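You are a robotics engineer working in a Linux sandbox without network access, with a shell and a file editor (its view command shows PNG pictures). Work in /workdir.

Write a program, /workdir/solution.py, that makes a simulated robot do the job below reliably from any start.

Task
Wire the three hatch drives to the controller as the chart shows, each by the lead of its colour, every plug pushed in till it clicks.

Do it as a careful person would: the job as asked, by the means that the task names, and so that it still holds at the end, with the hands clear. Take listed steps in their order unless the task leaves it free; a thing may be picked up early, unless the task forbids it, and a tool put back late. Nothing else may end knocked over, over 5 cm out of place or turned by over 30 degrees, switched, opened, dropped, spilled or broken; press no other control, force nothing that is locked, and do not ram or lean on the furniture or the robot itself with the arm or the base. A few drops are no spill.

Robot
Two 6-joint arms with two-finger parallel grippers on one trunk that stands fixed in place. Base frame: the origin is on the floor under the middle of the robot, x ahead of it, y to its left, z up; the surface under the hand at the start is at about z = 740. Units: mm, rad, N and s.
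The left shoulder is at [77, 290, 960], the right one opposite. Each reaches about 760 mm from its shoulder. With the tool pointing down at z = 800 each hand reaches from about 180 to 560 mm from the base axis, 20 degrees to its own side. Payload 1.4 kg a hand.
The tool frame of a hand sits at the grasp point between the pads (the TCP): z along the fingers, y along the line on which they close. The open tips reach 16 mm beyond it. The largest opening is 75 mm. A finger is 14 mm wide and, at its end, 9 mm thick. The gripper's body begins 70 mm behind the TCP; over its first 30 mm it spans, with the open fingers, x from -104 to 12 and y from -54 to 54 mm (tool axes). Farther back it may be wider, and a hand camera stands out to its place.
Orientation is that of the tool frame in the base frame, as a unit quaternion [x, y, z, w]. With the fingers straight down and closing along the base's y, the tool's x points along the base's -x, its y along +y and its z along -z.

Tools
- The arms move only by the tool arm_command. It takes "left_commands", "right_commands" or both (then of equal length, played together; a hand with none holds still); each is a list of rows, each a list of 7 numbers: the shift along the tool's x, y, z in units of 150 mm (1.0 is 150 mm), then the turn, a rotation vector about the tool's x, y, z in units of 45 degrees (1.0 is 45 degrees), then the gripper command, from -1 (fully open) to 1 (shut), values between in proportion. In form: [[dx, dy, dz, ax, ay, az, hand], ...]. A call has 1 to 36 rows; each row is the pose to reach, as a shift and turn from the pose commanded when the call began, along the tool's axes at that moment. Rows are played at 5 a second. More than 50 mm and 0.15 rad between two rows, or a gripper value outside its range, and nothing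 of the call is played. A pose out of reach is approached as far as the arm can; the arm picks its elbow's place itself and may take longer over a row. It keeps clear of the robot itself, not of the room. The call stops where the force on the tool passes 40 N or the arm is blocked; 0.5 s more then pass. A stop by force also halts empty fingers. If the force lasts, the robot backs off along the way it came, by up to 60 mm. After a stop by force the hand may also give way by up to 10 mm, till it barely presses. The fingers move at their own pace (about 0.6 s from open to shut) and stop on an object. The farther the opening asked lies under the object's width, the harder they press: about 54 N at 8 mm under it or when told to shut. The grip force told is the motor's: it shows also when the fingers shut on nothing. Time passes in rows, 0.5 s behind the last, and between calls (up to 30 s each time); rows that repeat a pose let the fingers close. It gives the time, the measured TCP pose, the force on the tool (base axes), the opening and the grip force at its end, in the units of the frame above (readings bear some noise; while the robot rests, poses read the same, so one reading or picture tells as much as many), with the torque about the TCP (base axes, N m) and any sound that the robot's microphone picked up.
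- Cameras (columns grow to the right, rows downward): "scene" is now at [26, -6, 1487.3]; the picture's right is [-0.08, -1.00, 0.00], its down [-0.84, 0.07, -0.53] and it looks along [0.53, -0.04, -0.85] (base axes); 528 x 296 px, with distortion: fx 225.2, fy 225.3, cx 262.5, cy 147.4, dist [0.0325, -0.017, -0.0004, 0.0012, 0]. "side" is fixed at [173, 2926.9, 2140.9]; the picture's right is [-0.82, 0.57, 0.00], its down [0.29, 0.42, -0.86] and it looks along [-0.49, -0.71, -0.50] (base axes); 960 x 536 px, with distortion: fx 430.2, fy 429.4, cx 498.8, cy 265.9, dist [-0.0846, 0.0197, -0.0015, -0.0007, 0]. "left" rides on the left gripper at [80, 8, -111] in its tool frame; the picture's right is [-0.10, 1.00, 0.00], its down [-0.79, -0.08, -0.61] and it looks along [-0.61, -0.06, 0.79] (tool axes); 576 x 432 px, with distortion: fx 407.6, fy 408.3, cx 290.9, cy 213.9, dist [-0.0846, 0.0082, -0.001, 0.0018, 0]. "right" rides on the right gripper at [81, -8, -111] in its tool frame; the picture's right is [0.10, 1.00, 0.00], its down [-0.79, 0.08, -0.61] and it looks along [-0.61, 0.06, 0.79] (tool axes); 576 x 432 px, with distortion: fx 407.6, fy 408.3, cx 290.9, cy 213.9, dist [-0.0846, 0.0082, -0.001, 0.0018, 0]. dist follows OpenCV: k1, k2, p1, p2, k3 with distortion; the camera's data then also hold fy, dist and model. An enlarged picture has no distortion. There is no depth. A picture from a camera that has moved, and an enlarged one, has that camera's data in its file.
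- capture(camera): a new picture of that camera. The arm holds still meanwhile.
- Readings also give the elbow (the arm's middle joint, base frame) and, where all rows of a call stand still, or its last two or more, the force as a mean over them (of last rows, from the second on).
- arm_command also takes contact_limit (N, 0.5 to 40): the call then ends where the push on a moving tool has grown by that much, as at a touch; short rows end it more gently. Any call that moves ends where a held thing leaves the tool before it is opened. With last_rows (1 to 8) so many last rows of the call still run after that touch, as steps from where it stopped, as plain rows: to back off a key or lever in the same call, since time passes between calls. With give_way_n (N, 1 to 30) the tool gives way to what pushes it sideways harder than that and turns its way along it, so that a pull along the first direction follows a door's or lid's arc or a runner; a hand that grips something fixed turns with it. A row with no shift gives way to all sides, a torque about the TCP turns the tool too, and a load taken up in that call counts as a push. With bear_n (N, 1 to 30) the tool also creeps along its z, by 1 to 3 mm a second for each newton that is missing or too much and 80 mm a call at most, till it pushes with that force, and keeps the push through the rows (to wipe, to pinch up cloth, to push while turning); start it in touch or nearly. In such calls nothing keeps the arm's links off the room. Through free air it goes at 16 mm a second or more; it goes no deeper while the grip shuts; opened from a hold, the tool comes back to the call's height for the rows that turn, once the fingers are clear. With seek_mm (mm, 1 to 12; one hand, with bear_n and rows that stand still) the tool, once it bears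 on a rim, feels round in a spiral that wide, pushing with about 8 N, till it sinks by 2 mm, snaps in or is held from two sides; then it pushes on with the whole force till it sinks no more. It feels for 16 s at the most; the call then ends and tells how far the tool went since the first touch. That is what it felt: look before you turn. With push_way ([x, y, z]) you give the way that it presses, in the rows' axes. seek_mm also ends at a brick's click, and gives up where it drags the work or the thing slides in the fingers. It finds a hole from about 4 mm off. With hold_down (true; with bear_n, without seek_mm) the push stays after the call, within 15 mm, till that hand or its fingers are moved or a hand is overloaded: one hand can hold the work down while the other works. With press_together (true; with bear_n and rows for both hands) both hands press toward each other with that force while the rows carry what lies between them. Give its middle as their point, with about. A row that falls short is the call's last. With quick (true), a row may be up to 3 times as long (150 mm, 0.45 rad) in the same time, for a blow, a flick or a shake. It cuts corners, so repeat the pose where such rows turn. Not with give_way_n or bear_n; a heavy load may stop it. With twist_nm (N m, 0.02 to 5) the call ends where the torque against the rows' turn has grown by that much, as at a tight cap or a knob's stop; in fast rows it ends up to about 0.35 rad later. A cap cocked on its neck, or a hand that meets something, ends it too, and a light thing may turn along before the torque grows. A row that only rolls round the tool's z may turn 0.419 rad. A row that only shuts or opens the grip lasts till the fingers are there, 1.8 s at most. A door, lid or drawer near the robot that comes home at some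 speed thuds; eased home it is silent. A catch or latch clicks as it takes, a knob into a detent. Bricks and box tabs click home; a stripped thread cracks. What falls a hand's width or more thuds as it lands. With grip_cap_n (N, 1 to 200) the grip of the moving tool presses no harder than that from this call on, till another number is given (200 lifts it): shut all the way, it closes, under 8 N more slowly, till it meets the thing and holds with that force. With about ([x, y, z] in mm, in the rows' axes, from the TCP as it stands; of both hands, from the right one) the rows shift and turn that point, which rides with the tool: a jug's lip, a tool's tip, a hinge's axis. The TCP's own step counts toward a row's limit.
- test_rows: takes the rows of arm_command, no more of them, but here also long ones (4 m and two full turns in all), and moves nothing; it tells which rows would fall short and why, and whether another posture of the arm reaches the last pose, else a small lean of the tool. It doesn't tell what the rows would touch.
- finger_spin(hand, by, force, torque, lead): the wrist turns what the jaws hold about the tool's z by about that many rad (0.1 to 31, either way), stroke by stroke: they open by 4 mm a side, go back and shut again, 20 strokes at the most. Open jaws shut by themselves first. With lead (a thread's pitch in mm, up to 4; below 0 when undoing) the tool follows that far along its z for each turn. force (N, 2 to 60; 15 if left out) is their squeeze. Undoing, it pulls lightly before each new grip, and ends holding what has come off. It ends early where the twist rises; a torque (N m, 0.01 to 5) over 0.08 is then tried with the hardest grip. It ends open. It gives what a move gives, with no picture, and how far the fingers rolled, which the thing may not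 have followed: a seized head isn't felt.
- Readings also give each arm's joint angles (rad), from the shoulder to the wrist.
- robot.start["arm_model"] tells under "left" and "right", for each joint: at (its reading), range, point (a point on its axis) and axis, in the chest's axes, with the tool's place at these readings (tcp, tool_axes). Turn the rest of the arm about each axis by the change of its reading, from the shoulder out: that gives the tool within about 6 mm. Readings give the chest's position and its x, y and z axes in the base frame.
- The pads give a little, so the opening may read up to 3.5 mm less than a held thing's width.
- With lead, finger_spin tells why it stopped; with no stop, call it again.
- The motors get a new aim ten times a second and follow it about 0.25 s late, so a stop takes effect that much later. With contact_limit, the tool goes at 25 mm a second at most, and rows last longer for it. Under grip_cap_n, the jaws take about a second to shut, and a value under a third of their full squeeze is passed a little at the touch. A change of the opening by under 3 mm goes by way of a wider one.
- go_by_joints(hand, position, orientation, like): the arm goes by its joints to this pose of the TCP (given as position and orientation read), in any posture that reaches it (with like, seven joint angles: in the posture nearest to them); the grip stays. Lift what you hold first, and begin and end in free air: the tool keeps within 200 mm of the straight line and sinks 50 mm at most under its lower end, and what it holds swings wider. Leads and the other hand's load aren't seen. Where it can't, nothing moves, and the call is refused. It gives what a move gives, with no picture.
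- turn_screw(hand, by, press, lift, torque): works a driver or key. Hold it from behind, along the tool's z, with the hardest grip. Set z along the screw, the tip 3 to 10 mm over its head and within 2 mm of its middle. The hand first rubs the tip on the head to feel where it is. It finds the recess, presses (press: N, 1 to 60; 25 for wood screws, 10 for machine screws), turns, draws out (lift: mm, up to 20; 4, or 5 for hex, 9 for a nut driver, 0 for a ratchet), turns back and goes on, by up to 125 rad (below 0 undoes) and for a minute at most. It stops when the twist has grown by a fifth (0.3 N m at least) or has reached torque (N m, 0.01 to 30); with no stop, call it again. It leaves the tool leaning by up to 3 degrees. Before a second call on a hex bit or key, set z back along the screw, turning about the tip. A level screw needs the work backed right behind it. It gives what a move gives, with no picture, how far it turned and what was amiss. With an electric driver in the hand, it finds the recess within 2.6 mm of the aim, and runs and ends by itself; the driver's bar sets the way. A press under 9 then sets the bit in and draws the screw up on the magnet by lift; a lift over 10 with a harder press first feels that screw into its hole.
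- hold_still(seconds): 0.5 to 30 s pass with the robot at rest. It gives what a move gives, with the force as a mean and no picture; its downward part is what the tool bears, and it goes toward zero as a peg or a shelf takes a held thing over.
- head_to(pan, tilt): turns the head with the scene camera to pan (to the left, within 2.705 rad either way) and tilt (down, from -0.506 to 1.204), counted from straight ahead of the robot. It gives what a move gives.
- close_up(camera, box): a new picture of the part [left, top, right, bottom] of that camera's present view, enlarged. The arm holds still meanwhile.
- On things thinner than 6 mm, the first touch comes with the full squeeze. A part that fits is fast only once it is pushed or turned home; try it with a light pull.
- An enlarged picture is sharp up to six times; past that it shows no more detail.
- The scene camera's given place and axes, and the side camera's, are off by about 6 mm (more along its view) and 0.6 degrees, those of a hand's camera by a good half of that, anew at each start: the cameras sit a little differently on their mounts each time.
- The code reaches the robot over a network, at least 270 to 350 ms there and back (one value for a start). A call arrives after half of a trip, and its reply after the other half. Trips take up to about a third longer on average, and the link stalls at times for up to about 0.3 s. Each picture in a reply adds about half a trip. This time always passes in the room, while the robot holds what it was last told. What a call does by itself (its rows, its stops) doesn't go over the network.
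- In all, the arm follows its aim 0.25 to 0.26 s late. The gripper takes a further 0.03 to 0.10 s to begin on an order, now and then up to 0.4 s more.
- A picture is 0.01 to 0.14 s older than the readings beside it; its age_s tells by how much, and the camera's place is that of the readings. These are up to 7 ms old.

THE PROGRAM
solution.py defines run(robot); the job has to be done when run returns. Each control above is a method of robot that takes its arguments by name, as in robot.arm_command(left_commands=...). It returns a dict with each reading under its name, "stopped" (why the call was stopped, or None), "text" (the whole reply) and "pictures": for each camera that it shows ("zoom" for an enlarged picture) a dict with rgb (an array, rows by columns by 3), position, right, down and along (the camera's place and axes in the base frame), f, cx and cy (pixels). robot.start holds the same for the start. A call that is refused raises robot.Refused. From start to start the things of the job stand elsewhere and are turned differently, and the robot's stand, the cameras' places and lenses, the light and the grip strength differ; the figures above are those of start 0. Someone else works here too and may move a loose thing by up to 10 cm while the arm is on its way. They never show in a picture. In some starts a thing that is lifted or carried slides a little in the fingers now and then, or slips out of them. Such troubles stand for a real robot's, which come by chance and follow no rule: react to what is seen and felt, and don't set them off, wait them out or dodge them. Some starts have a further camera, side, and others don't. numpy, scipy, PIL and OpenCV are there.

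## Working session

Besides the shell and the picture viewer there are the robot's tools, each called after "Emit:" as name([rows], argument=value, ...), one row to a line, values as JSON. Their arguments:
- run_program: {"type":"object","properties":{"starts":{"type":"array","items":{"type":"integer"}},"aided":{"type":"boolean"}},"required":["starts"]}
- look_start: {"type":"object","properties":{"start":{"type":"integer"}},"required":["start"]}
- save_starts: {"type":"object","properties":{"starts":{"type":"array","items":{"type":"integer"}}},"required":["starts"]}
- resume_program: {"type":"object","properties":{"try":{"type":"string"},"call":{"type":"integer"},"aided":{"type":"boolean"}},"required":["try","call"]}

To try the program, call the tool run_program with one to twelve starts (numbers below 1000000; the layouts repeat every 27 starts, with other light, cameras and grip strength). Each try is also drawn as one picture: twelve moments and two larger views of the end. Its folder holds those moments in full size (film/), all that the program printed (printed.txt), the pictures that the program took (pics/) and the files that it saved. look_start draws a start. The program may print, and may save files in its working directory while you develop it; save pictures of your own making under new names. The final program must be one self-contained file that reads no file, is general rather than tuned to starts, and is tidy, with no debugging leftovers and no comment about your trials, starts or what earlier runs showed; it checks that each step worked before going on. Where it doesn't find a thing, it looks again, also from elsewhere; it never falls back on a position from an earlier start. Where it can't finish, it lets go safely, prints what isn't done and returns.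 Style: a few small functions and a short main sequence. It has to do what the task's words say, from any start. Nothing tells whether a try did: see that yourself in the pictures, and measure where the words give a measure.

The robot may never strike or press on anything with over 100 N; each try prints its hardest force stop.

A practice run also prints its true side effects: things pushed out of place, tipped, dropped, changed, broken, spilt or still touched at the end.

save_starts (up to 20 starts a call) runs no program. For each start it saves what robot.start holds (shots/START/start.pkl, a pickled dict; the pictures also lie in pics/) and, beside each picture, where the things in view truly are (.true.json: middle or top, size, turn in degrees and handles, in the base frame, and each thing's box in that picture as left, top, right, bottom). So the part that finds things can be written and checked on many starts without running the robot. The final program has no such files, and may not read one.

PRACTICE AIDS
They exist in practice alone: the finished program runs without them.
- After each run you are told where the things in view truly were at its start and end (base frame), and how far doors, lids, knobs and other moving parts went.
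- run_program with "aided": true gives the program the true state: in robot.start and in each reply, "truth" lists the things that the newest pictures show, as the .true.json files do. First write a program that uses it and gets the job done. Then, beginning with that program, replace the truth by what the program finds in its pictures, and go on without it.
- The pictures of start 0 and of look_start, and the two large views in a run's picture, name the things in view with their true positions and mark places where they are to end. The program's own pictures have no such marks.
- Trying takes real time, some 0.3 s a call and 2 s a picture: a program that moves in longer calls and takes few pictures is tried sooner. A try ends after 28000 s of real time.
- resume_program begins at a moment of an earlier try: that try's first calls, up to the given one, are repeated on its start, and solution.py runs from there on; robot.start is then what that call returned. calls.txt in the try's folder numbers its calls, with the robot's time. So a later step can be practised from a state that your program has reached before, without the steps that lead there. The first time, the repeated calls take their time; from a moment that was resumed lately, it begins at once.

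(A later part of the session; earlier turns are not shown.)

View /workdir/tmp/m.png

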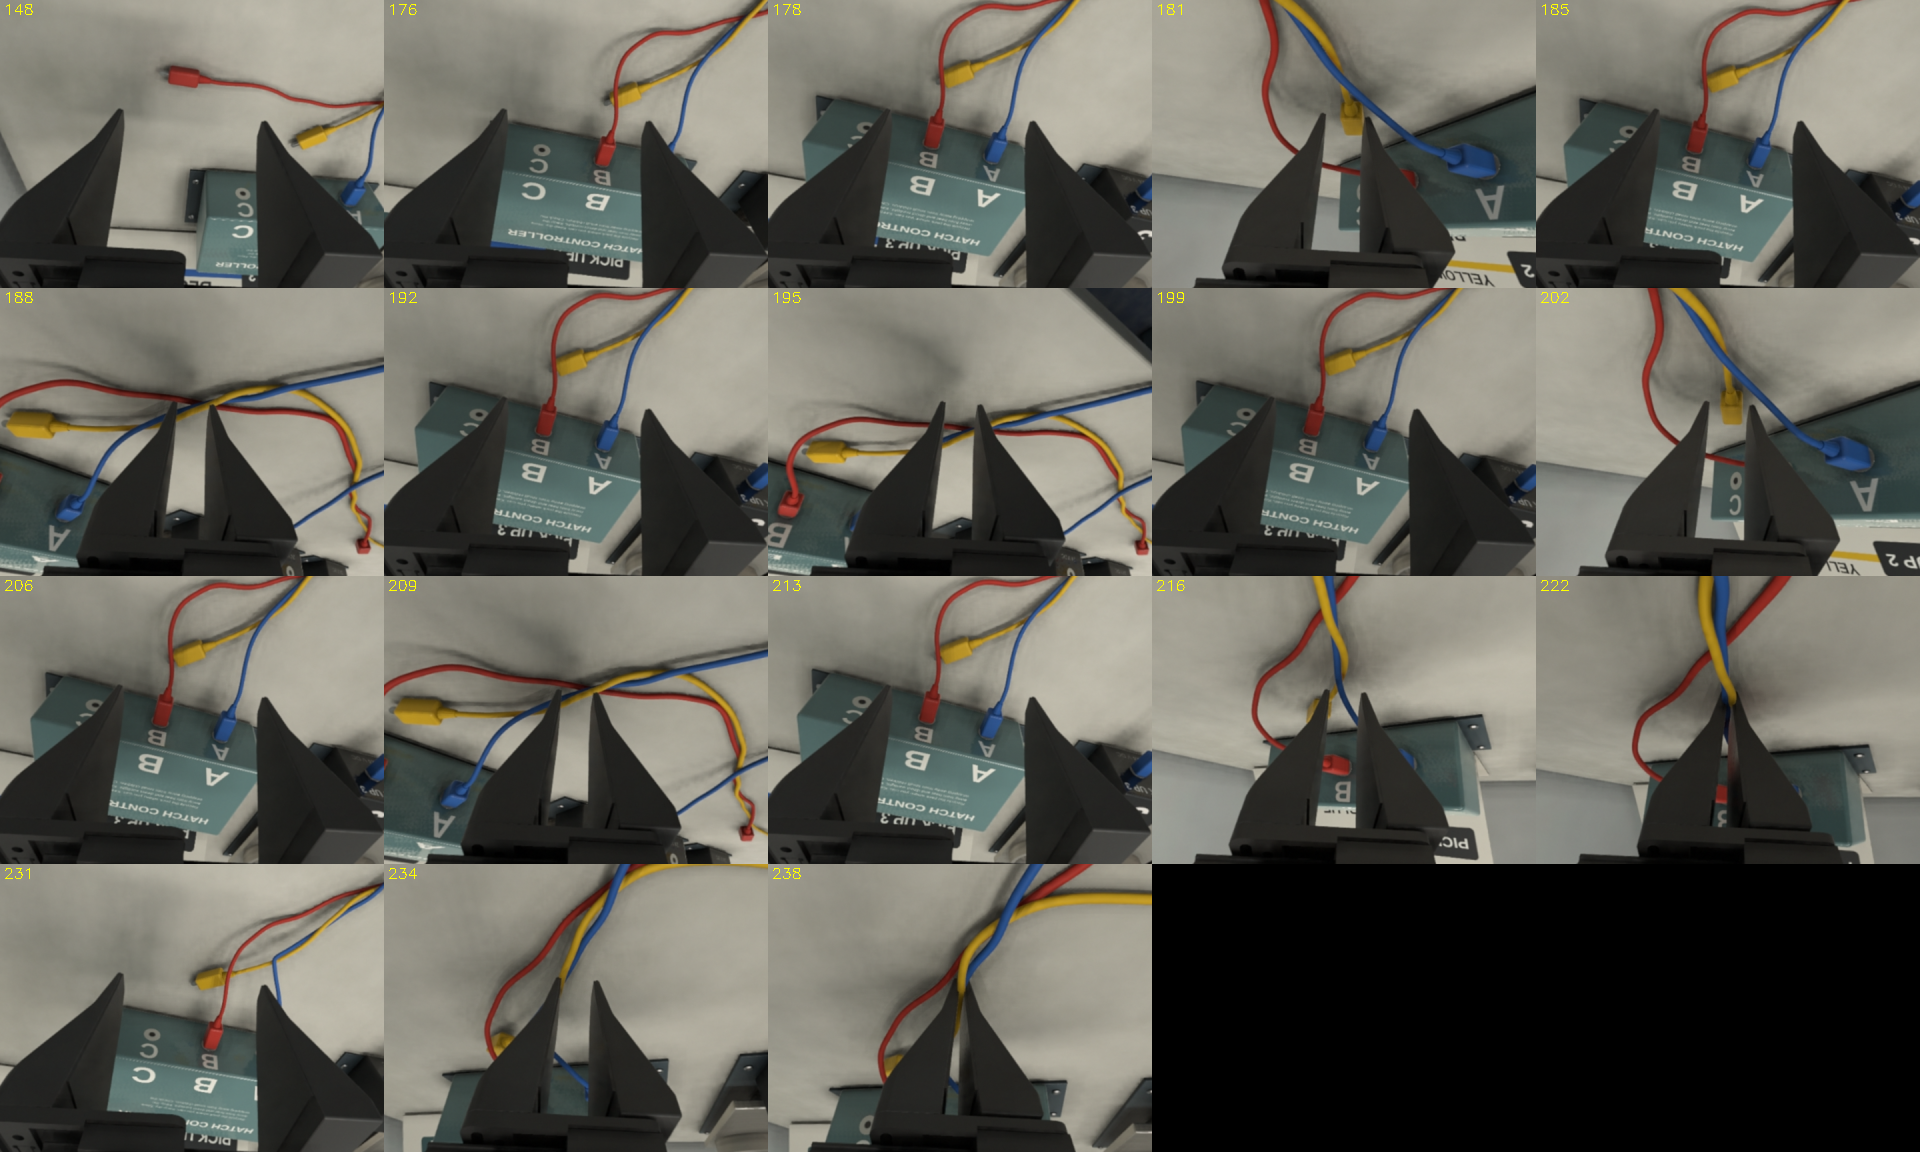

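```bash
cd /workdir; wc -l dev/main.py; sed -n 1,360p dev/main.py
```

```text
1020 dev/main.py
"""Wire three hatch drives to their controller as the chart shows, guided by the two hand cameras.

Poses are 4 x 4 matrices in the base frame and lengths are in mm. A plug's frame lies in the middle of its body, with x
toward the pin. A hold is a plug's pose in the tool frame. The left hand serves the drives, the right the controller.
"""
from collections import namedtuple
from contextlib import suppress
from dataclasses import dataclass
from itertools import accumulate, combinations, product

import cv2
import numpy as np
from numpy.linalg import inv, norm
from scipy import ndimage
from scipy.spatial.transform import Rotation
import sys; sys.path.insert(0, "/workdir/dev"); import dbg  #D

TABLE = 740.0
PLUG_LEVEL = TABLE + 7.5
SOCKET_LEVEL = TABLE + 42
BOX_TOP = TABLE + 80
TRAVEL_LEVEL = BOX_TOP + 32
AISLE = 290.0  # an x with free air between the robot's stand and the boxes
COLOURS = ("red", "yellow", "blue")
RING_RADIUS = 9.18
LEAD_LENGTH = 600.0
BODY, BODY_EDGE = np.array([14.9, 7.42, 7.42]), 2.0
EMPTY_GRIP = 0.8  # fingers that shut on nothing read less
SQUARE_GRIP = (11.0, 15.2)  # what they read on the flats of a plug
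FINGERTIP = np.array([6.0, 0, 16])  # the fingertips' rear corners in the tool frame
AHEAD, DOWN = np.array([1.0, 0, 0]), np.array([0, 0, -1.0])
CLEAR_RAY = np.array([-0.41, 0, 0.912])  # a line of sight of the hand camera that passes the fingers
JOINTS = [0, 1, 3, 4, 5, 6]
FRICTION = np.radians([0.2, 0.65, 0.52, 0.42, 0.28, 0.24])  # how far each joint trails its command
STIFFNESS = np.array([80e3, 80e3, 80e3, 10e3, 10e3, 10e3])  # N mm per rad
SURVEY = [(290, 250, 990, 0, 0), (290, 250, 990, 0, 25), (290, 250, 990, 0, 50), (300, 330, 950, 35, 5),
          (380, 150, 920, -10, 25), (380, 330, 900, 0, 35), (330, 250, 900, 80, 20), (280, 200, 930, -30, -10)]
MORE_SURVEY = [(340, y, 900, 0, pitch) for pitch in (30, 20) for y in (420, 300, 180, 60)]
TABLE_MAP = np.array([[1.0, 0, 120], [0, 1, -650], [0, 0, PLUG_LEVEL], [0, 0, 1]])  # map pixel to table point
TABLE_MAP_SIZE = (580, 1300)
OWN_BODY = np.array([[[-500, -900, 0], [176, 900, 845]], [[-500, -900, 0], [128, 900, 1300]]])  # the stand and the trunk


class Trouble(Exception):
    """A step did not work."""


# Geometry

def turn(vector):
    vector = np.asarray(vector, float)
    angle = norm(vector, axis=-1)[..., None, None] + 1e-12
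    cross = np.cross(np.eye(3), vector[..., None, :]) / angle
    return np.eye(3) + np.sin(angle) * cross + (1 - np.cos(angle)) * cross @ cross


def turn_vector(pose):
    return Rotation.from_matrix(pose[:3, :3]).as_rotvec()


def rigid(shift, axes=np.eye(3)):
    pose = np.zeros(np.shape(shift)[:-1] + (4, 4))
    pose[..., :3, :3], pose[..., :3, 3], pose[..., 3, 3] = axes, shift, 1
    return pose


def frame(position, yaw=0.0, pitch=0.0, roll=0.0):
    yaw, pitch, roll = np.radians([yaw, pitch, roll])
    return rigid(position, turn([0, 0, yaw]) @ turn([0, -pitch, 0]) @ turn([roll, 0, 0]))


def hand(position, yaw=0.0, pitch=0.0):
    """Tool pose with the fingers leaning forward from straight down by pitch."""
    return frame(position, yaw, pitch) * [-1, 1, -1, 1]


class Grip(namedtuple("Grip", "back height pitch skew flip roll", defaults=(0, 0, 0))):
    """A way to take a plug or its lead, with the fingertips that far behind the plug's middle and that high over it."""

    @property
    def pose(self):
        """The tool in the plug's frame."""
        return frame([-self.back, 0, self.height], roll=self.roll) @ hand([0, 0, 0], self.flip + self.skew, self.pitch) @ rigid(-FINGERTIP)

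    @property
    def hold(self):
        """The closing fingers turn the plug square to them."""
        return inv(self._replace(skew=0, roll=0).pose)

    @property
    def opening(self):
        return (25 if self.back < BODY[0] else 17) + 0.4 * abs(self.skew)


PLUGGING = Grip(12.5, -4.5, 40)


def raised(pose, height, lean=0):
    """Higher up, and toward the aisle: by lean, or the more the higher it is."""
    lean = max(lean, height / 4 - 5)
    return rigid([np.clip(AISLE - pose[0, 3], -lean, lean), 0, height]) @ pose


def overhead(pose):
    return raised(pose, max(0, TRAVEL_LEVEL - pose[2, 3]))


def heading(pose):
    return np.degrees(np.arctan2(pose[1, 0], pose[0, 0]))


def apply(pose, points):
    return (pose[..., :3, :3] @ np.asarray(points, float)[..., None])[..., 0] + pose[..., :3, 3]


def subdivide(start, end):
    """Poses up to the end, no farther apart than two rows may be."""
    step = inv(start) @ end
    count = int(max(norm(step[:3, 3]) / 48, norm(turn_vector(step)) / 0.145)) + 1
    return [start @ rigid(share * step[:3, 3], turn(share * turn_vector(step))) for share in np.arange(1, count + 1) / count]


def chain(pivots, turns):
    """Motion of each link when the joints at these pivots turn by these rotation vectors."""
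    steps = rigid(pivots) @ rigid(0 * pivots, turn(turns)) @ rigid(-pivots)
    return np.array(list(accumulate(np.moveaxis(steps, -3, 0), np.matmul)))


def minimise(misfit, x, rounds):
    """Robust Gauss-Newton; misfit gives the errors of the measurements and of the priors, in standard deviations."""
    for left in range(rounds, 0, -1):
        errors, priors = misfit(x)
        both = np.r_[errors, priors]
        slopes = np.array([(np.concatenate(misfit(x + step)) - both) * 1e3 for step in 1e-3 * np.eye(len(x))]).T
        weights = np.r_[1 / np.hypot(1, errors / (2 * left)), np.ones(len(priors))]
        x = x - np.linalg.lstsq(slopes * weights[:, None], both * weights, rcond=None)[0]
    return x


def body_points():
    ways = np.array([frame([0, 0, 0], yaw, pitch)[:3, 0] for yaw, pitch in product(range(5, 360, 10), range(-85, 90, 10))])
    return np.sign(ways) * (BODY - BODY_EDGE) + BODY_EDGE * ways


def finger_points(side, opening, bulge=0):
    tip = np.array([[6, 0, 16], [6, 7, 16], [-5, 7, 16], [-5, 0, 16]])
    root = np.array([[12, 0, -62], [12, 20, -62], [-95, 20, bulge - 62], [-95, 0, bulge - 62]])
    return (np.linspace(tip, root, 40).reshape(-1, 3) + [0, opening / 2, 0]) * [1, side, 1]


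BODY_POINTS = body_points()
RING_POINTS = turn(np.radians(np.arange(0, 360, 5))[:, None] * [1, 0, 0]) @ [0, 0, RING_RADIUS]
HOUSING_POINTS = np.array([*product(np.linspace(-104, 12, 9), np.linspace(-54, 54, 7), (-70, -100)), *product((40, 70, 100), (-28, 0, 28), (-92, -130))])


def clearance(tool, opening, boxes):
    """How far the hand stays from the boxes. The fingers' front edges touch sooner than they seem to."""
    points = np.r_[finger_points(1, opening, 28), finger_points(-1, opening, 28), HOUSING_POINTS]
    points = (tool[..., :3, :3] @ points.T + tool[..., :3, 3:])[..., None, :, :]
    return np.maximum(boxes[:, 0, :, None] - points, points - boxes[:, 1, :, None]).max(-2).min()


# Pictures

def camera_pose(data):
    return rigid(data["position"], np.array([data["right"], data["down"], data["along"]]).T)


class Picture:
    """An undistorted picture of a hand camera."""

    def __init__(self, data, arm):
        self.rgb = data["rgb"]
        self.lens = np.array([[data["f"], 0, data["cx"]], [0, data["f"], data["cy"]], [0, 0, 1]])
        if "dist" in data:
            given = self.lens + np.diag([0, data["fy"] - data["f"], 0])
            self.rgb = cv2.undistort(self.rgb, given, np.array(data["dist"], float), None, self.lens)
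        self.posture, self.pose_read = arm.posture(arm.angles()), camera_pose(data)
        self.pose = true_camera(self.posture, self.pose_read, arm.errors)
        self.fingers = self.finger_mask(arm.tool(), arm.read("grip_width"))

    def project(self, points):
        local = apply(inv(self.pose), points) @ self.lens.T
        return local[..., :2] / local[..., 2:]

    def scale(self, point):
        """Pixels to the mm at that point; negative behind the camera."""
        return self.lens[0, 0] / apply(inv(self.pose), point)[2]

    def on_level(self, pixel, level):
        ray = self.pose[:3, :3] @ inv(self.lens) @ [*pixel, 1]
        return self.pose[:3, 3] + ray * (level - self.pose[2, 3]) / ray[2]

    def table_map(self, mask):
        to_pixel = self.lens @ (inv(self.pose) @ TABLE_MAP)[:3]
        return cv2.warpPerspective(mask.astype(np.float32), to_pixel, TABLE_MAP_SIZE, flags=cv2.INTER_LINEAR | cv2.WARP_INVERSE_MAP) > 0.5

    def channels(self):
        return cv2.GaussianBlur(self.rgb.astype(np.float32), (0, 0), 0.7).transpose(2, 0, 1) + 4

    def chroma(self, colour):
        r, g, b = self.channels()
        return {"red": r - g, "yellow": g - b, "blue": b - g}[colour]

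    def mask(self, colour):
        r, g, b = channels = self.channels()
        least = 0.3 * np.maximum(channels.max(0), 45)
        if colour == "red":
            return (r - np.maximum(g, b) > least) & (g - b < 0.25 * r)
        if colour == "yellow":
            return (np.minimum(r, 1.15 * g) - b > least) & (g - b > 0.25 * r) & (r > 0.9 * g)
        return (1.3 * (b - np.maximum(1.1 * r, g)) > least) & (r < 0.6 * b)

    def leads(self, but=None):
        return np.any([self.mask(colour) for colour in COLOURS if colour != but], 0)

    def finger_mask(self, tool, opening):
        covered = np.zeros(self.rgb.shape[:2], np.uint8)
        for side in (-1, 1):
            pixels = self.project(apply(tool, finger_points(side, opening)))
            cv2.fillConvexPoly(covered, cv2.convexHull(pixels.astype(np.int32)), 1)
        return covered > 0


def depth_inside(mask):
    return cv2.distanceTransform(mask.astype(np.uint8), cv2.DIST_L2, 5)


def sample(image, pixels):
    return ndimage.map_coordinates(image.astype(np.float32), [pixels[..., 1], pixels[..., 0]], order=1, mode="nearest")


def outline(pixels, count=90):
    """Weights that blend the pixels into places spread round their hull, and the outward normals there."""
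    first = cv2.convexHull(pixels.astype(np.float32), returnPoints=False)[:, 0]
    second = np.roll(first, -1)
    sides = pixels[second] - pixels[first]
    lengths = np.r_[0, np.cumsum(norm(sides, axis=1))]
    share, side = np.modf(np.interp((np.arange(count) + 0.5) / count * lengths[-1], lengths, np.arange(len(lengths))))
    side = side.astype(int)
    return np.c_[first[side], second[side]], np.c_[1 - share, share], sides[side, ::-1] * [1, -1] / norm(sides[side], axis=1)[:, None]


def fit_shape(picture, image, shape, pose_of, spread, reach, leads, trusted=True):
    """Fit the outline of a convex shape to where image falls off. Gives its pose and the share of outline found."""
    x = np.zeros(len(spread))
    scale = picture.scale(pose_of(x)[:3, 3])
    blur, free = max(1.0, 0.15 * scale), depth_inside(~(picture.fingers | leads)) > 0.8 * scale
    for span in np.geomspace(reach, 0.5, 6):
        pairs, weights, normals = outline(picture.project(apply(pose_of(x), shape)))
        points = (shape[pairs] * weights[..., None]).sum(1)
        rim = picture.project(apply(pose_of(x), points))
        offsets = np.arange(-span * scale - 2 * blur, span * scale + 2 * blur, blur / 4)
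        lines = rim[:, None] + normals[:, None] * offsets[:, None]
        fall = -10 * ndimage.gaussian_filter1d(sample(image, lines), 4, order=1, mode="nearest") * sample(trusted & free, lines)
        best = (fall * np.exp(-0.5 * (offsets / offsets[-1]) ** 2)).argmax(1)
        seen = (fall[np.arange(len(best)), best] > 0.08) & (sample(free, rim + 1.5 * scale * normals) > 0.5)
        edges = rim + normals * offsets[best, None]

        def misfit(x):
            gaps = ((edges - picture.project(apply(pose_of(x), points))) * normals).sum(1)
            return gaps[seen] / max(0.5, 0.3 * span * scale), x / spread
        x = minimise(misfit, x, 2)
    dbg.fit(picture, picture.project(apply(pose_of(x), points)), edges[seen], (np.abs(misfit(x)[0]) < 2.5).sum() / len(seen))  #D
    return pose_of(x), (np.abs(misfit(x)[0]) < 2.5).sum() / len(seen)


def fit_plug(picture, colour, guess, spread, reach):
    """Refine a plug's pose; spread tells how unsure its x, y, z, yaw, pitch and roll are."""
    chroma, mask = picture.chroma(colour), picture.mask(colour)
    if not mask.any():
        return guess, 0.0
    trusted = depth_inside(mask) < 1 + 1.2 * picture.scale(guess[:3, 3])
    image = np.maximum(chroma / np.percentile(chroma[mask], 70), -0.2)
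    return fit_shape(picture, image, BODY_POINTS, lambda x: guess @ frame(x[:3], *x[3:]), spread, reach, picture.leads(colour), trusted)


def fit_ring(picture, guess, spread, reach):
    pose, share = fit_shape(picture, picture.channels()[0] / 100, RING_POINTS, lambda x: rigid(guess + x), spread, reach, picture.leads())
    return pose[:3, 3], share


def fit_lying_plug(picture, colour, guess):
    """A twisted lead may hold its plug on an edge, so several rolls are tried. The roll is given apart from the pose."""
    fits = [fit_plug(picture, colour, guess @ frame([0, 0, 0], roll=roll), [6, 6, 3, 10, 5, 12], 7) for roll in (0, -24, 24, 45)]
    plug, share = max(fits, key=lambda fit: fit[1])
    pitch, roll = np.degrees(np.arcsin(plug[2, :2]))
    dbg.say("  roll", (roll + 45) % 90 - 45, [round(fit[1], 2) for fit in fits])  #D
    return frame(plug[:3, 3], heading(plug), pitch), (roll + 45) % 90 - 45, share


def find_plugs(picture, colour, least_share):
    """Poses of the plugs of that colour that lie on the table, the best seen first. Other leads may cross them."""
    own = picture.table_map(picture.mask(colour))
    room = depth_inside(own | picture.table_map(ndimage.binary_dilation(picture.leads(colour), iterations=2)) & (depth_inside(~own) < 4.5))
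    labels, count = ndimage.label(room > 6.2)
    ways = np.radians(np.arange(0, 360, 3))
    tails = -np.arange(12, 30)[:, None, None] * np.c_[np.cos(ways), np.sin(ways)]
    found = []
    for label in range(1, count + 1):
        core = np.argwhere(labels == label)
        if 8 < len(core) < 500:
            middle = np.average(core, 0, room[tuple(core.T)] - 6)[::-1]
            boots = sample(room, middle + tails).mean(0)
            guess = frame((TABLE_MAP @ [*middle, 1])[:3], np.degrees(ways[boots.argmax()]))
            if boots.max() > 2.2 and picture.scale(guess[:3, 3]) > 0:
                found.append(fit_plug(picture, colour, guess, [5, 5, 0.3, 15, 0.1, 0.1], 3))
    return [plug for plug, share in sorted(found, key=lambda fit: -fit[1]) if share > least_share]


def follow_lead(picture, colour, plug):
    """For each 10 mm of lead seen behind a plug, the pose that the plug would have if the lead ran straight from there."""
    depth, poses = depth_inside(picture.mask(colour)), {0: plug}
    spot = frame(plug[:3, 3], heading(plug)) @ rigid(-20 * AHEAD)

    def thickness(pose, *along):
        return sample(depth, picture.project(apply(pose, np.outer(along, AHEAD) + 3 * DOWN))).mean() / picture.scale(pose[:3, 3])
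    for back in range(30, 181, 10):
        steps = {bend: spot @ frame([0, 0, 0], bend) @ rigid(-10 * AHEAD) for bend in range(-72, 73, 4)}
        spot = steps[max(steps, key=lambda bend: thickness(steps[bend], 2, -2, -6) - abs(bend) / 100)]
        if min(thickness(spot, 4), thickness(spot, -4)) > 0.6:
            poses[back] = spot @ rigid(back * AHEAD)
    return poses


def centre_on(picture, colour, plug, back):
    """Shift a pose sideways till it lies on what is seen of that colour, that far behind the plug's middle."""
    depth, line = depth_inside(picture.mask(colour)), np.array([[x - back, 0, 0 if back < BODY[0] else -4] for x in (-4, 0, 4)])
    shifts = np.arange(-16, 16.1, 0.5)
    depths = np.array([sample(depth, picture.project(apply(plug, line + [0, shift, 0]))).mean() for shift in shifts])
    if depths.max() < 0.8 * picture.scale(plug[:3, 3]):
        raise Trouble("the lead was not where it had been seen")
    dbg.say("  centre", shifts[depths.argmax()], depths.max() / picture.scale(plug[:3, 3])); dbg.fit(picture, picture.project(apply(plug, line)), picture.project(apply(plug, line + [0, shifts[depths.argmax()], 0])), 0); dbg.keep("centre")  #D
    return plug @ rigid([0, shifts[depths.argmax()], 0])


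def ring_between(outer, hole):
    """Middle and radius of the ring that these two contours bound, if they do."""
    if len(outer) < 48 or not 0.04 < cv2.contourArea(hole) / cv2.contourArea(outer) < 0.32:
        return None
    centre, size, angle = cv2.fitEllipse(outer)
    to_circle = 2 * turn([0, 0, np.radians(angle)])[:2, :2] / np.maximum(size, 1e-3)
    rim, inner = ((contour[:, 0] - centre) @ to_circle for contour in (outer, hole))
    big, small = (norm(points - points.mean(0), axis=1) for points in (rim, inner))
    if big.std() < 0.035 and small.std() < 0.16 * small.mean() and norm(inner.mean(0)) < 0.13:
        return np.r_[centre, max(size) / 2]
    return None


def find_rings(picture):
    """Pixels of the light rings round the sockets."""
    grey = cv2.resize(picture.channels().mean(0), None, fx=3, fy=3, interpolation=cv2.INTER_CUBIC)
    groups = []
    for level in np.geomspace(28, 204, 22):
        contours, links = cv2.findContours((grey > level).astype(np.uint8), cv2.RETR_CCOMP, cv2.CHAIN_APPROX_NONE)
        for hole, link in zip(contours, links[0] if contours else []):
            ring = ring_between(contours[link[3]], hole) if link[3] >= 0 else None
            if ring is not None:
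                group = next((group for group in groups if norm(group[0][:2] - ring[:2]) < ring[2] / 2), None)
                groups.append([ring]) if group is None else group.append(ring)
```

```bash
cd /workdir; sed -n 360,700p dev/main.py
```

```text
                groups.append([ring]) if group is None else group.append(ring)
    rings = [(np.median(group, 0) - [1, 1, 0]) / 3 for group in groups]
    return [ring[:2] for ring in rings if 0.8 < ring[2] / picture.scale(picture.on_level(ring[:2], SOCKET_LEVEL)) / RING_RADIUS < 1.35]


def find_fingertips(pictures, expected):
    """Pixels of the open fingers' tips, which are dark in all pictures."""
    grey = np.max([picture.rgb.min(2) for picture in pictures], 0).astype(np.float32)
    tips = []
    for corner in expected.astype(int) - 30:
        patch = cv2.resize(grey[corner[1]:corner[1] + 60, corner[0]:corner[0] + 60], None, fx=4, fy=4, interpolation=cv2.INTER_CUBIC)
        rows, columns = np.nonzero(patch <= (np.percentile(patch, 5) + np.median(patch)) / 2)
        tips.append(corner + (np.array([columns[rows < rows.min() + 12].mean(), rows.min()]) - 1.5) / 4)
    return np.array(tips)


# The chart

def find_bar(picture, colour):
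    """Right end and run of the chart's line of that colour. The hand camera sees the chart upside down."""
    labels, count = ndimage.label(picture.mask(colour))
    for label in np.argsort(-np.bincount(labels.ravel())[1:])[:4] + 1:
        pixels = np.argwhere(labels == label)[:, ::-1].astype(np.float32)
        middle, size, angle = cv2.minAreaRect(pixels)
        run = turn([0, 0, np.radians(angle)])[:2, np.argmax(size)] * max(size)
        if 50 < max(size) and 6 * min(size) < max(size) < 30 * min(size) and len(pixels) > 0.65 * np.prod(size) and abs(run[1]) < abs(run[0]):
            run *= -np.sign(run[0])
            return middle + run / 2, run
    raise Trouble(f"no {colour} line seen on the chart")


def read_letter(picture, end, run):
    """The letter on the tile at the end of a line, told by how many holes it has."""
    down, right = np.mgrid[-0.24:0.24:96j, -0.06:0.54:120j][..., None]
    patch = sample(picture.channels()[0], end + right * run + down * run[::-1] * [-1, 1]).clip(0, 255).astype(np.uint8)
    light = patch > cv2.threshold(patch, 0, 1, cv2.THRESH_OTSU)[0]
    labels, _ = ndimage.label(light)
    sizes = np.bincount(labels.ravel())
    sizes[np.r_[0, labels[0], labels[-1], labels[:, 0], labels[:, -1]]] = 0
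    letter = labels == sizes.argmax()
    holes = (np.bincount(ndimage.label(ndimage.binary_fill_holes(letter) & ~letter)[0].ravel())[1:] > 0.015 * sizes.max()).sum()
    dbg.patch(patch)  #D
    if not 200 < sizes.max() < 2000 or holes > 2:
        raise Trouble("a letter of the chart is not clear")
    return "CAB"[holes]


def read_chart(arm, controller):
    """Colour and controller socket for drives 1, 2 and 3."""
    for (distance, height), aside in product(((680, 95), (600, 120), (560, 70)), (-85, -150, -20, 60)):
        spot = controller + [250, aside, height]
        if arm.face(spot, distance, (38, 45, 32), 0):
            picture = arm.zoom(spot, 560)
            dbg.show(picture, "chart")  #D
            try:
                rows = sorted(((colour, *find_bar(picture, colour)) for colour in COLOURS), key=lambda row: -row[1][1])
                chart = [(colour, read_letter(picture, end, run)) for colour, end, run in rows]
            except Trouble:
                continue
            if len({letter for _, letter in chart}) == 3:
                return chart
    raise Trouble("the chart could not be read")


# The arms. Their errors are 6 joint offsets, 4 sags, 6 joint gains, and the shift and turn of the camera on its mount.

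Posture = namedtuple("Posture", "angles pivots spindles tool loads")
USUAL_ERRORS = np.r_[[0] * 6, 0.02, 0.08, 0.4, 0.2, [0] * 12]
ERROR_SPREAD = np.r_[1.5, 2.5, 2.5, 3, 2, 2.5, 0.1, 0.2, 0.6, 0.5, [1] * 6, 2.5, 2.5, 6, 0.3, 0.3, 0.3]
MIDDLE_ANGLES = np.array([0, 0.8, 1.0, 1.1, 1.57, 0])


def bend(posture, errors):
    """The motion that takes a pose of the hand as read to the true one."""
    sag = np.r_[0, errors[6:10], 0] * (posture.loads - [0, 7, 4.5, 0, 0, 0])
    slips = np.radians(errors[:6] + sag + errors[10:16] * (posture.angles - [0, 0.4, 1.3, 1, 1.57, 0]))
    return chain(posture.pivots, posture.spindles * slips[..., None])[-1]


def mount_error(errors):
    return rigid(errors[16:19], turn(np.radians(errors[19:])))


def true_camera(posture, pose_read, errors):
    return bend(posture, errors) @ pose_read @ mount_error(errors)


class Arm:
    def __init__(self, robot, side):
        self.robot, self.side, self.readings = robot, side, dict(robot.start)
        self.sign = 1 if side == "left" else -1
        model, chest = robot.start["arm_model"][side], np.array(robot.start["chest position"])
        self.at, self.limits, pivots, self.spindles = (np.array(model[key])[JOINTS] for key in ("at", "range", "point", "axis"))
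        self.pivots, self.home = pivots + chest, rigid(model["tcp"] + chest, np.array(model["tool_axes"]).T)
        self.camera = robot.start["pictures"][side]
        self.mount = inv(self.tool_read()) @ camera_pose(self.camera)
        self.errors, self.aim, self.opening, self.hold, self.sounds = USUAL_ERRORS, self.tool_read(), 75, None, []

    def read(self, name):
        return self.readings[f"{self.side}_{name}"]

    def angles(self):
        return self.solve(self.tool_read(), np.array(self.read("joint angles"))[JOINTS])

    def tool_read(self):
        return rigid(self.read("position"), Rotation.from_quat(self.read("orientation")).as_matrix())

    def tool(self):
        return bend(self.posture(self.angles()), self.errors) @ self.tool_read()

    def posture(self, angles):
        links = chain(self.pivots, self.spindles * (angles - self.at)[:, None])
        pivots, spindles, tool = apply(links, self.pivots), apply(links, self.spindles) - links[:, :3, 3], links[-1] @ self.home
        masses = np.array([(pivots[1] + pivots[2]) / 2, (pivots[2] + pivots[3]) / 2, pivots[4], pivots[5], 0.6 * pivots[5] + 0.4 * tool[:3, 3]])
        levers = np.cross(masses - pivots[:, None], [0, 0, -1]) @ spindles[..., None]
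        return Posture(angles, pivots, spindles, tool, np.triu(levers[..., 0], -1) @ [0.012, 0.01, 0.004, 0.004, 0.007])

    def solve(self, tool_read, angles=MIDDLE_ANGLES):
        for _ in range(30):
            now = self.posture(angles)
            gap = np.r_[tool_read[:3, 3] - now.tool[:3, 3], 200 * turn_vector(tool_read @ inv(now.tool))]
            slopes = np.c_[np.cross(now.spindles, now.tool[:3, 3] - now.pivots), 200 * now.spindles]
            step = np.linalg.solve(slopes @ slopes.T + 25 * np.eye(6), slopes @ gap)
            angles = np.clip(angles + step / max(1, 2 * np.abs(step).max()), *self.limits.T)
            if np.abs(angles - now.angles).max() < 2e-4:
                break
        return angles

    def angles_for(self, tool):
        """Joint readings at which the tool truly stands at that pose."""
        angles = self.solve(tool)
        for _ in range(3):
            angles = self.solve(inv(bend(self.posture(angles), self.errors)) @ tool, angles)
        return angles

    def reaches(self, tool, margin=0.05):
        posture = self.posture(self.angles_for(tool))
        if norm((bend(posture, self.errors) @ posture.tool - tool)[:3]) > 1 or clearance(posture.tool, 75, OWN_BODY) < 0:
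            return False
        return np.abs(posture.angles[:, None] - self.limits).min() > margin

    def play(self, poses):
        """Command these poses, given as the arm reads them, and tell whether all were played."""
        poses = [pose for pair in zip([self.aim] + poses, poses) for pose in subdivide(*pair)]
        for first in range(0, len(poses), 36):
            steps = inv(self.aim) @ np.array(poses[first:first + 36])
            rows = [np.r_[step[:3, 3] / 150, turn_vector(step) / (np.pi / 4), 1 - 2 * self.opening / 75].tolist() for step in steps]
            self.readings.update(self.robot.arm_command(**{f"{self.side}_commands": rows}))
            self.sounds += [line for line in self.readings["text"].splitlines() if line.startswith("heard")]
            dbg.reply(self)  #D
            if self.readings["stopped"] or "out of reach" in self.readings["text"]:
                self.aim = self.tool_read()
                return False
            self.aim = self.aim @ steps[-1]
        return True

    def glide(self, start, end, pace):
        """Poses that turn the joints evenly with the TCP on a line. Each joint is led by as much as it trails."""
        start, end = np.array([start, end]) + FRICTION * np.sign(end - start)
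        ends = [self.posture(angles).tool[:3, 3] for angles in (start, end)]
        count = int(max(norm(ends[1] - ends[0]) / pace, np.abs(end - start).sum() / 0.12)) + 2
        poses = [rigid(place, self.posture(angles).tool[:3, :3]) for place, angles in zip(np.linspace(*ends, count), np.linspace(start, end, count))]
        return poses[1:] + poses[-1:]

    def move(self, tool, pace=30):
        return self.play(self.glide(self.angles(), self.angles_for(tool), pace))

    def approach(self, tool, way, within):
        """Go exactly to a pose. Coming along the same way each time, the joints trail alike, so a miss can be made up."""
        goal = self.angles_for(tool)
        run_up = goal - self.angles_for(rigid(-5 * way) @ tool)
        start = goal - np.sign(run_up) * np.maximum(np.abs(run_up), 0.005)
        for _ in range(4):
            if not self.play(self.glide(self.angles(), start, 12) + self.glide(start, goal, 3.5)):
                return
            dbg.moved(self, tool, within, _)  #D
            if norm(np.cross(apply(self.tool(), FINGERTIP) - apply(tool, FINGERTIP), way)) < within:
                return
            self.aim = self.posture(goal + FRICTION * np.sign(run_up) + 0.7 * (self.angles() - goal)).tool

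    def step(self, shift):
        """The joints' present aim, and their turn for a small shift of the tool."""
        tool = self.tool()
        return self.solve(self.aim, self.angles()), self.angles_for(rigid(shift) @ tool) - self.angles_for(tool)

    def advance(self, shift, pace):
        """Go on along the way of the last approach."""
        aimed, step = self.step(shift)
        shares = np.r_[np.linspace(0, 1, int(norm(shift) / pace) + 2)[1:], 1]
        return self.play([self.posture(aimed + share * step).tool for share in shares])

    def push(self, point, depth, force):
        """Go on along +x and press. The aim leads so that the soft joints press at the point without tilting the hand."""
        aimed, step = self.step(depth * AHEAD)
        posture = self.posture(aimed)
        give = np.cross(posture.spindles, point - posture.pivots)[:, 0] / STIFFNESS
        finished = self.play([self.posture(aimed + min(1, now / 10) * step + now * give).tool for now in np.linspace(2, force, 8)])
        dbg.say(" pressed", self.held() - point, self.sounds, self.read("force"))  #D
        if finished:
            self.play([self.posture(aimed + step + now * give).tool for now in (10, 4, 0)])

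    def rise(self):
        if self.tool()[2, 3] < TRAVEL_LEVEL - 10:
            self.move(overhead(self.tool()), pace=15)

    def travel(self, tool):
        """Go up, across above the boxes, and down."""
        self.rise()
        self.move(overhead(tool))
        if tool[2, 3] < TRAVEL_LEVEL:
            self.move(tool, pace=15)

    def open_to(self, opening):
        self.opening, self.hold = opening, None
        self.play([self.aim])

    def held(self):
        """Where the plug in the fingers is."""
        return apply(self.tool(), self.hold[:3, 3])

    def park(self):
        place = hand([280, self.sign * 330, 980])
        if norm(self.tool()[:3, 3] - place[:3, 3]) > 40:
            self.travel(place)

    def face(self, point, distance=280, pitches=(0, -10, 10, 20, 30), yaw=None):
        """Bring a point into the camera's view, clear of the fingers, if the arm can."""
        if yaw is None:
            yaw = np.degrees(np.arctan2(*(point - self.pivots[0])[1::-1])) / 2
        for pitch in pitches:
            tool = hand(point, yaw, pitch) @ rigid(-self.mount[:3, 3] - distance * CLEAR_RAY)
            if tool[0, 3] > 200 and self.reaches(tool):
                self.travel(tool)
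                return True
        return False

    def look(self):
        return Picture(self.robot.capture(camera=self.side)["pictures"][self.side], self)

    def zoom(self, point, width):
        """An enlarged picture that spans that many mm round a point."""
        local = apply(inv(self.tool() @ self.mount @ mount_error(self.errors)), point)
        flat, camera, size = local[:2] / local[2], self.camera, np.array(self.camera["rgb"].shape[1::-1])
        pixel = [camera["cx"], camera["cy"]] + camera["f"] * flat * (1 + camera["dist"][0] * flat @ flat)
        half = size / 2 * np.clip(width * camera["f"] / local[2] / size[0], 1 / 6, 1)
        pixel = np.clip(pixel, half, size - half)
        reply = self.robot.close_up(camera=self.side, box=np.r_[pixel - half, pixel + half].astype(int).tolist())
        return Picture(reply["pictures"]["zoom"], self)


class Survey:
    """Rings and plugs seen from many poses. That each must stand in one place tells the arm's errors."""

    OPEN_TIPS = np.array([[6.2, -39.4, 15.6], [6.2, 39.4, 15.6]])

    def __init__(self, arm):
        self.arm, self.pictures, self.sightings, self.kinds, self.places = arm, [], [], [], np.zeros((0, 3))

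    def look_from(self, x, y, z, yaw, pitch):
        self.arm.travel(hand([x, self.arm.sign * y, z], self.arm.sign * yaw, pitch))
        picture = self.arm.look()
        self.pictures.append(picture)
        for pixel in find_rings(picture):
            self.note(picture, "ring", picture.on_level(pixel, SOCKET_LEVEL))
        for colour in COLOURS:
            for plug in find_plugs(picture, colour, 0.55):
                self.note(picture, colour, np.r_[plug[:2, 3], PLUG_LEVEL])
        if self.sightings:
            self.calibrate()

    def note(self, picture, kind, place):
        same = [mark for mark, known in enumerate(self.places) if self.kinds[mark] == kind and norm((known - place) * [0.6, 1, 1]) < 30]
        if not same:
            self.kinds.append(kind)
            self.places = np.r_[self.places, [place]]
        self.sightings.append((picture, (same + [len(self.kinds) - 1])[0], picture.project(place)))

    def calibrate(self):
        arm, (pictures, marks, pixels), lens = self.arm, zip(*self.sightings), self.pictures[0].lens
        postures = Posture(*map(np.array, zip(*(picture.posture for picture in pictures))))
        poses_read, middle = np.array([picture.pose_read for picture in pictures]), arm.posture(MIDDLE_ANGLES)
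        tips = apply(inv(arm.mount), self.OPEN_TIPS) @ lens.T
        pixels = np.r_[pixels, find_fingertips(self.pictures, tips[:, :2] / tips[:, 2:])]

        def misfit(x):
            errors, places = x[:22], np.c_[x[22:].reshape(-1, 2), self.places[:, 2]]
            seen = apply(inv(true_camera(postures, poses_read, errors)), places[list(marks)])
            seen = np.r_[seen, apply(inv(arm.mount @ mount_error(errors)), self.OPEN_TIPS)] @ lens.T
            drift = (bend(middle, errors) @ middle.tool - middle.tool)[:3, 3]
            return (seen[:, :2] / seen[:, 2:] - pixels).ravel() / 1.2, np.r_[(errors - USUAL_ERRORS) / ERROR_SPREAD, drift / 3]
        x = minimise(misfit, np.r_[arm.errors, self.places[:, :2].ravel()], 4)
        arm.errors, self.places[:, :2] = x[:22], x[22:].reshape(-1, 2)
        self.fit = np.median(np.abs(misfit(x)[0])), misfit(x)[0][-4:]  #D

    def found(self, kind):
        """Places of that kind, from the arm's own side inward."""
        return sorted((place for known, place in zip(self.kinds, self.places) if known == kind), key=lambda place: -self.arm.sign * place[1])

    def sockets(self):
        """Three evenly spaced rings in a row, from left to right, or none."""
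        rows = [np.array(row[::self.arm.sign]) for row in combinations(self.found("ring"), 3)]
        rows = [row for row in rows if np.ptp(row[:, 0]) < 15 and abs(row[:, 1] @ [1, -2, 1]) < 12 and row[0, 1] - row[1, 1] > 45]
        return next((list(row) for row in rows if row[0, 0] < min(row[0, 0] for row in rows) + 50), [])

    def spots(self):
        """Places on the table before the sockets, from which all of it on this side is seen."""
        first, _, last = self.sockets()
        return [np.array([first[0] - back, y, PLUG_LEVEL]) for back in (70, 190) for y in np.linspace(first[1] + 90, last[1] - 100, 4)]


def survey(arm):
    seen = Survey(arm)
    for view in SURVEY:
        seen.look_from(*view)
    for view in MORE_SURVEY:
        if not seen.sockets():
            seen.look_from(*view)
    dbg.say(arm.side, "sockets", np.array(seen.sockets()).ravel(), "fit", *seen.fit, len(seen.pictures), len(seen.sightings), "mount", arm.errors[16:])  #D
    if not seen.sockets():
        raise Trouble(f"the sockets on the {arm.side} were not found")
    arm.park()
    return seen


# The job

@dataclass(eq=False)
class End:
    """One end of a lead, and the socket that it belongs in."""
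    colour: str
    name: str
    arm: Arm
    socket: np.ndarray
    lies: np.ndarray  # where the plug was last known to be
    spots: list  # where else to look for it
    room: np.ndarray = None  # table map of the distance to the other leads
    misses: tuple = ()  # where the fingers came up empty since the plug was last held
    rests: int = 0  # how often it was laid down
    seated: bool = False
    mate: "End" = None
```

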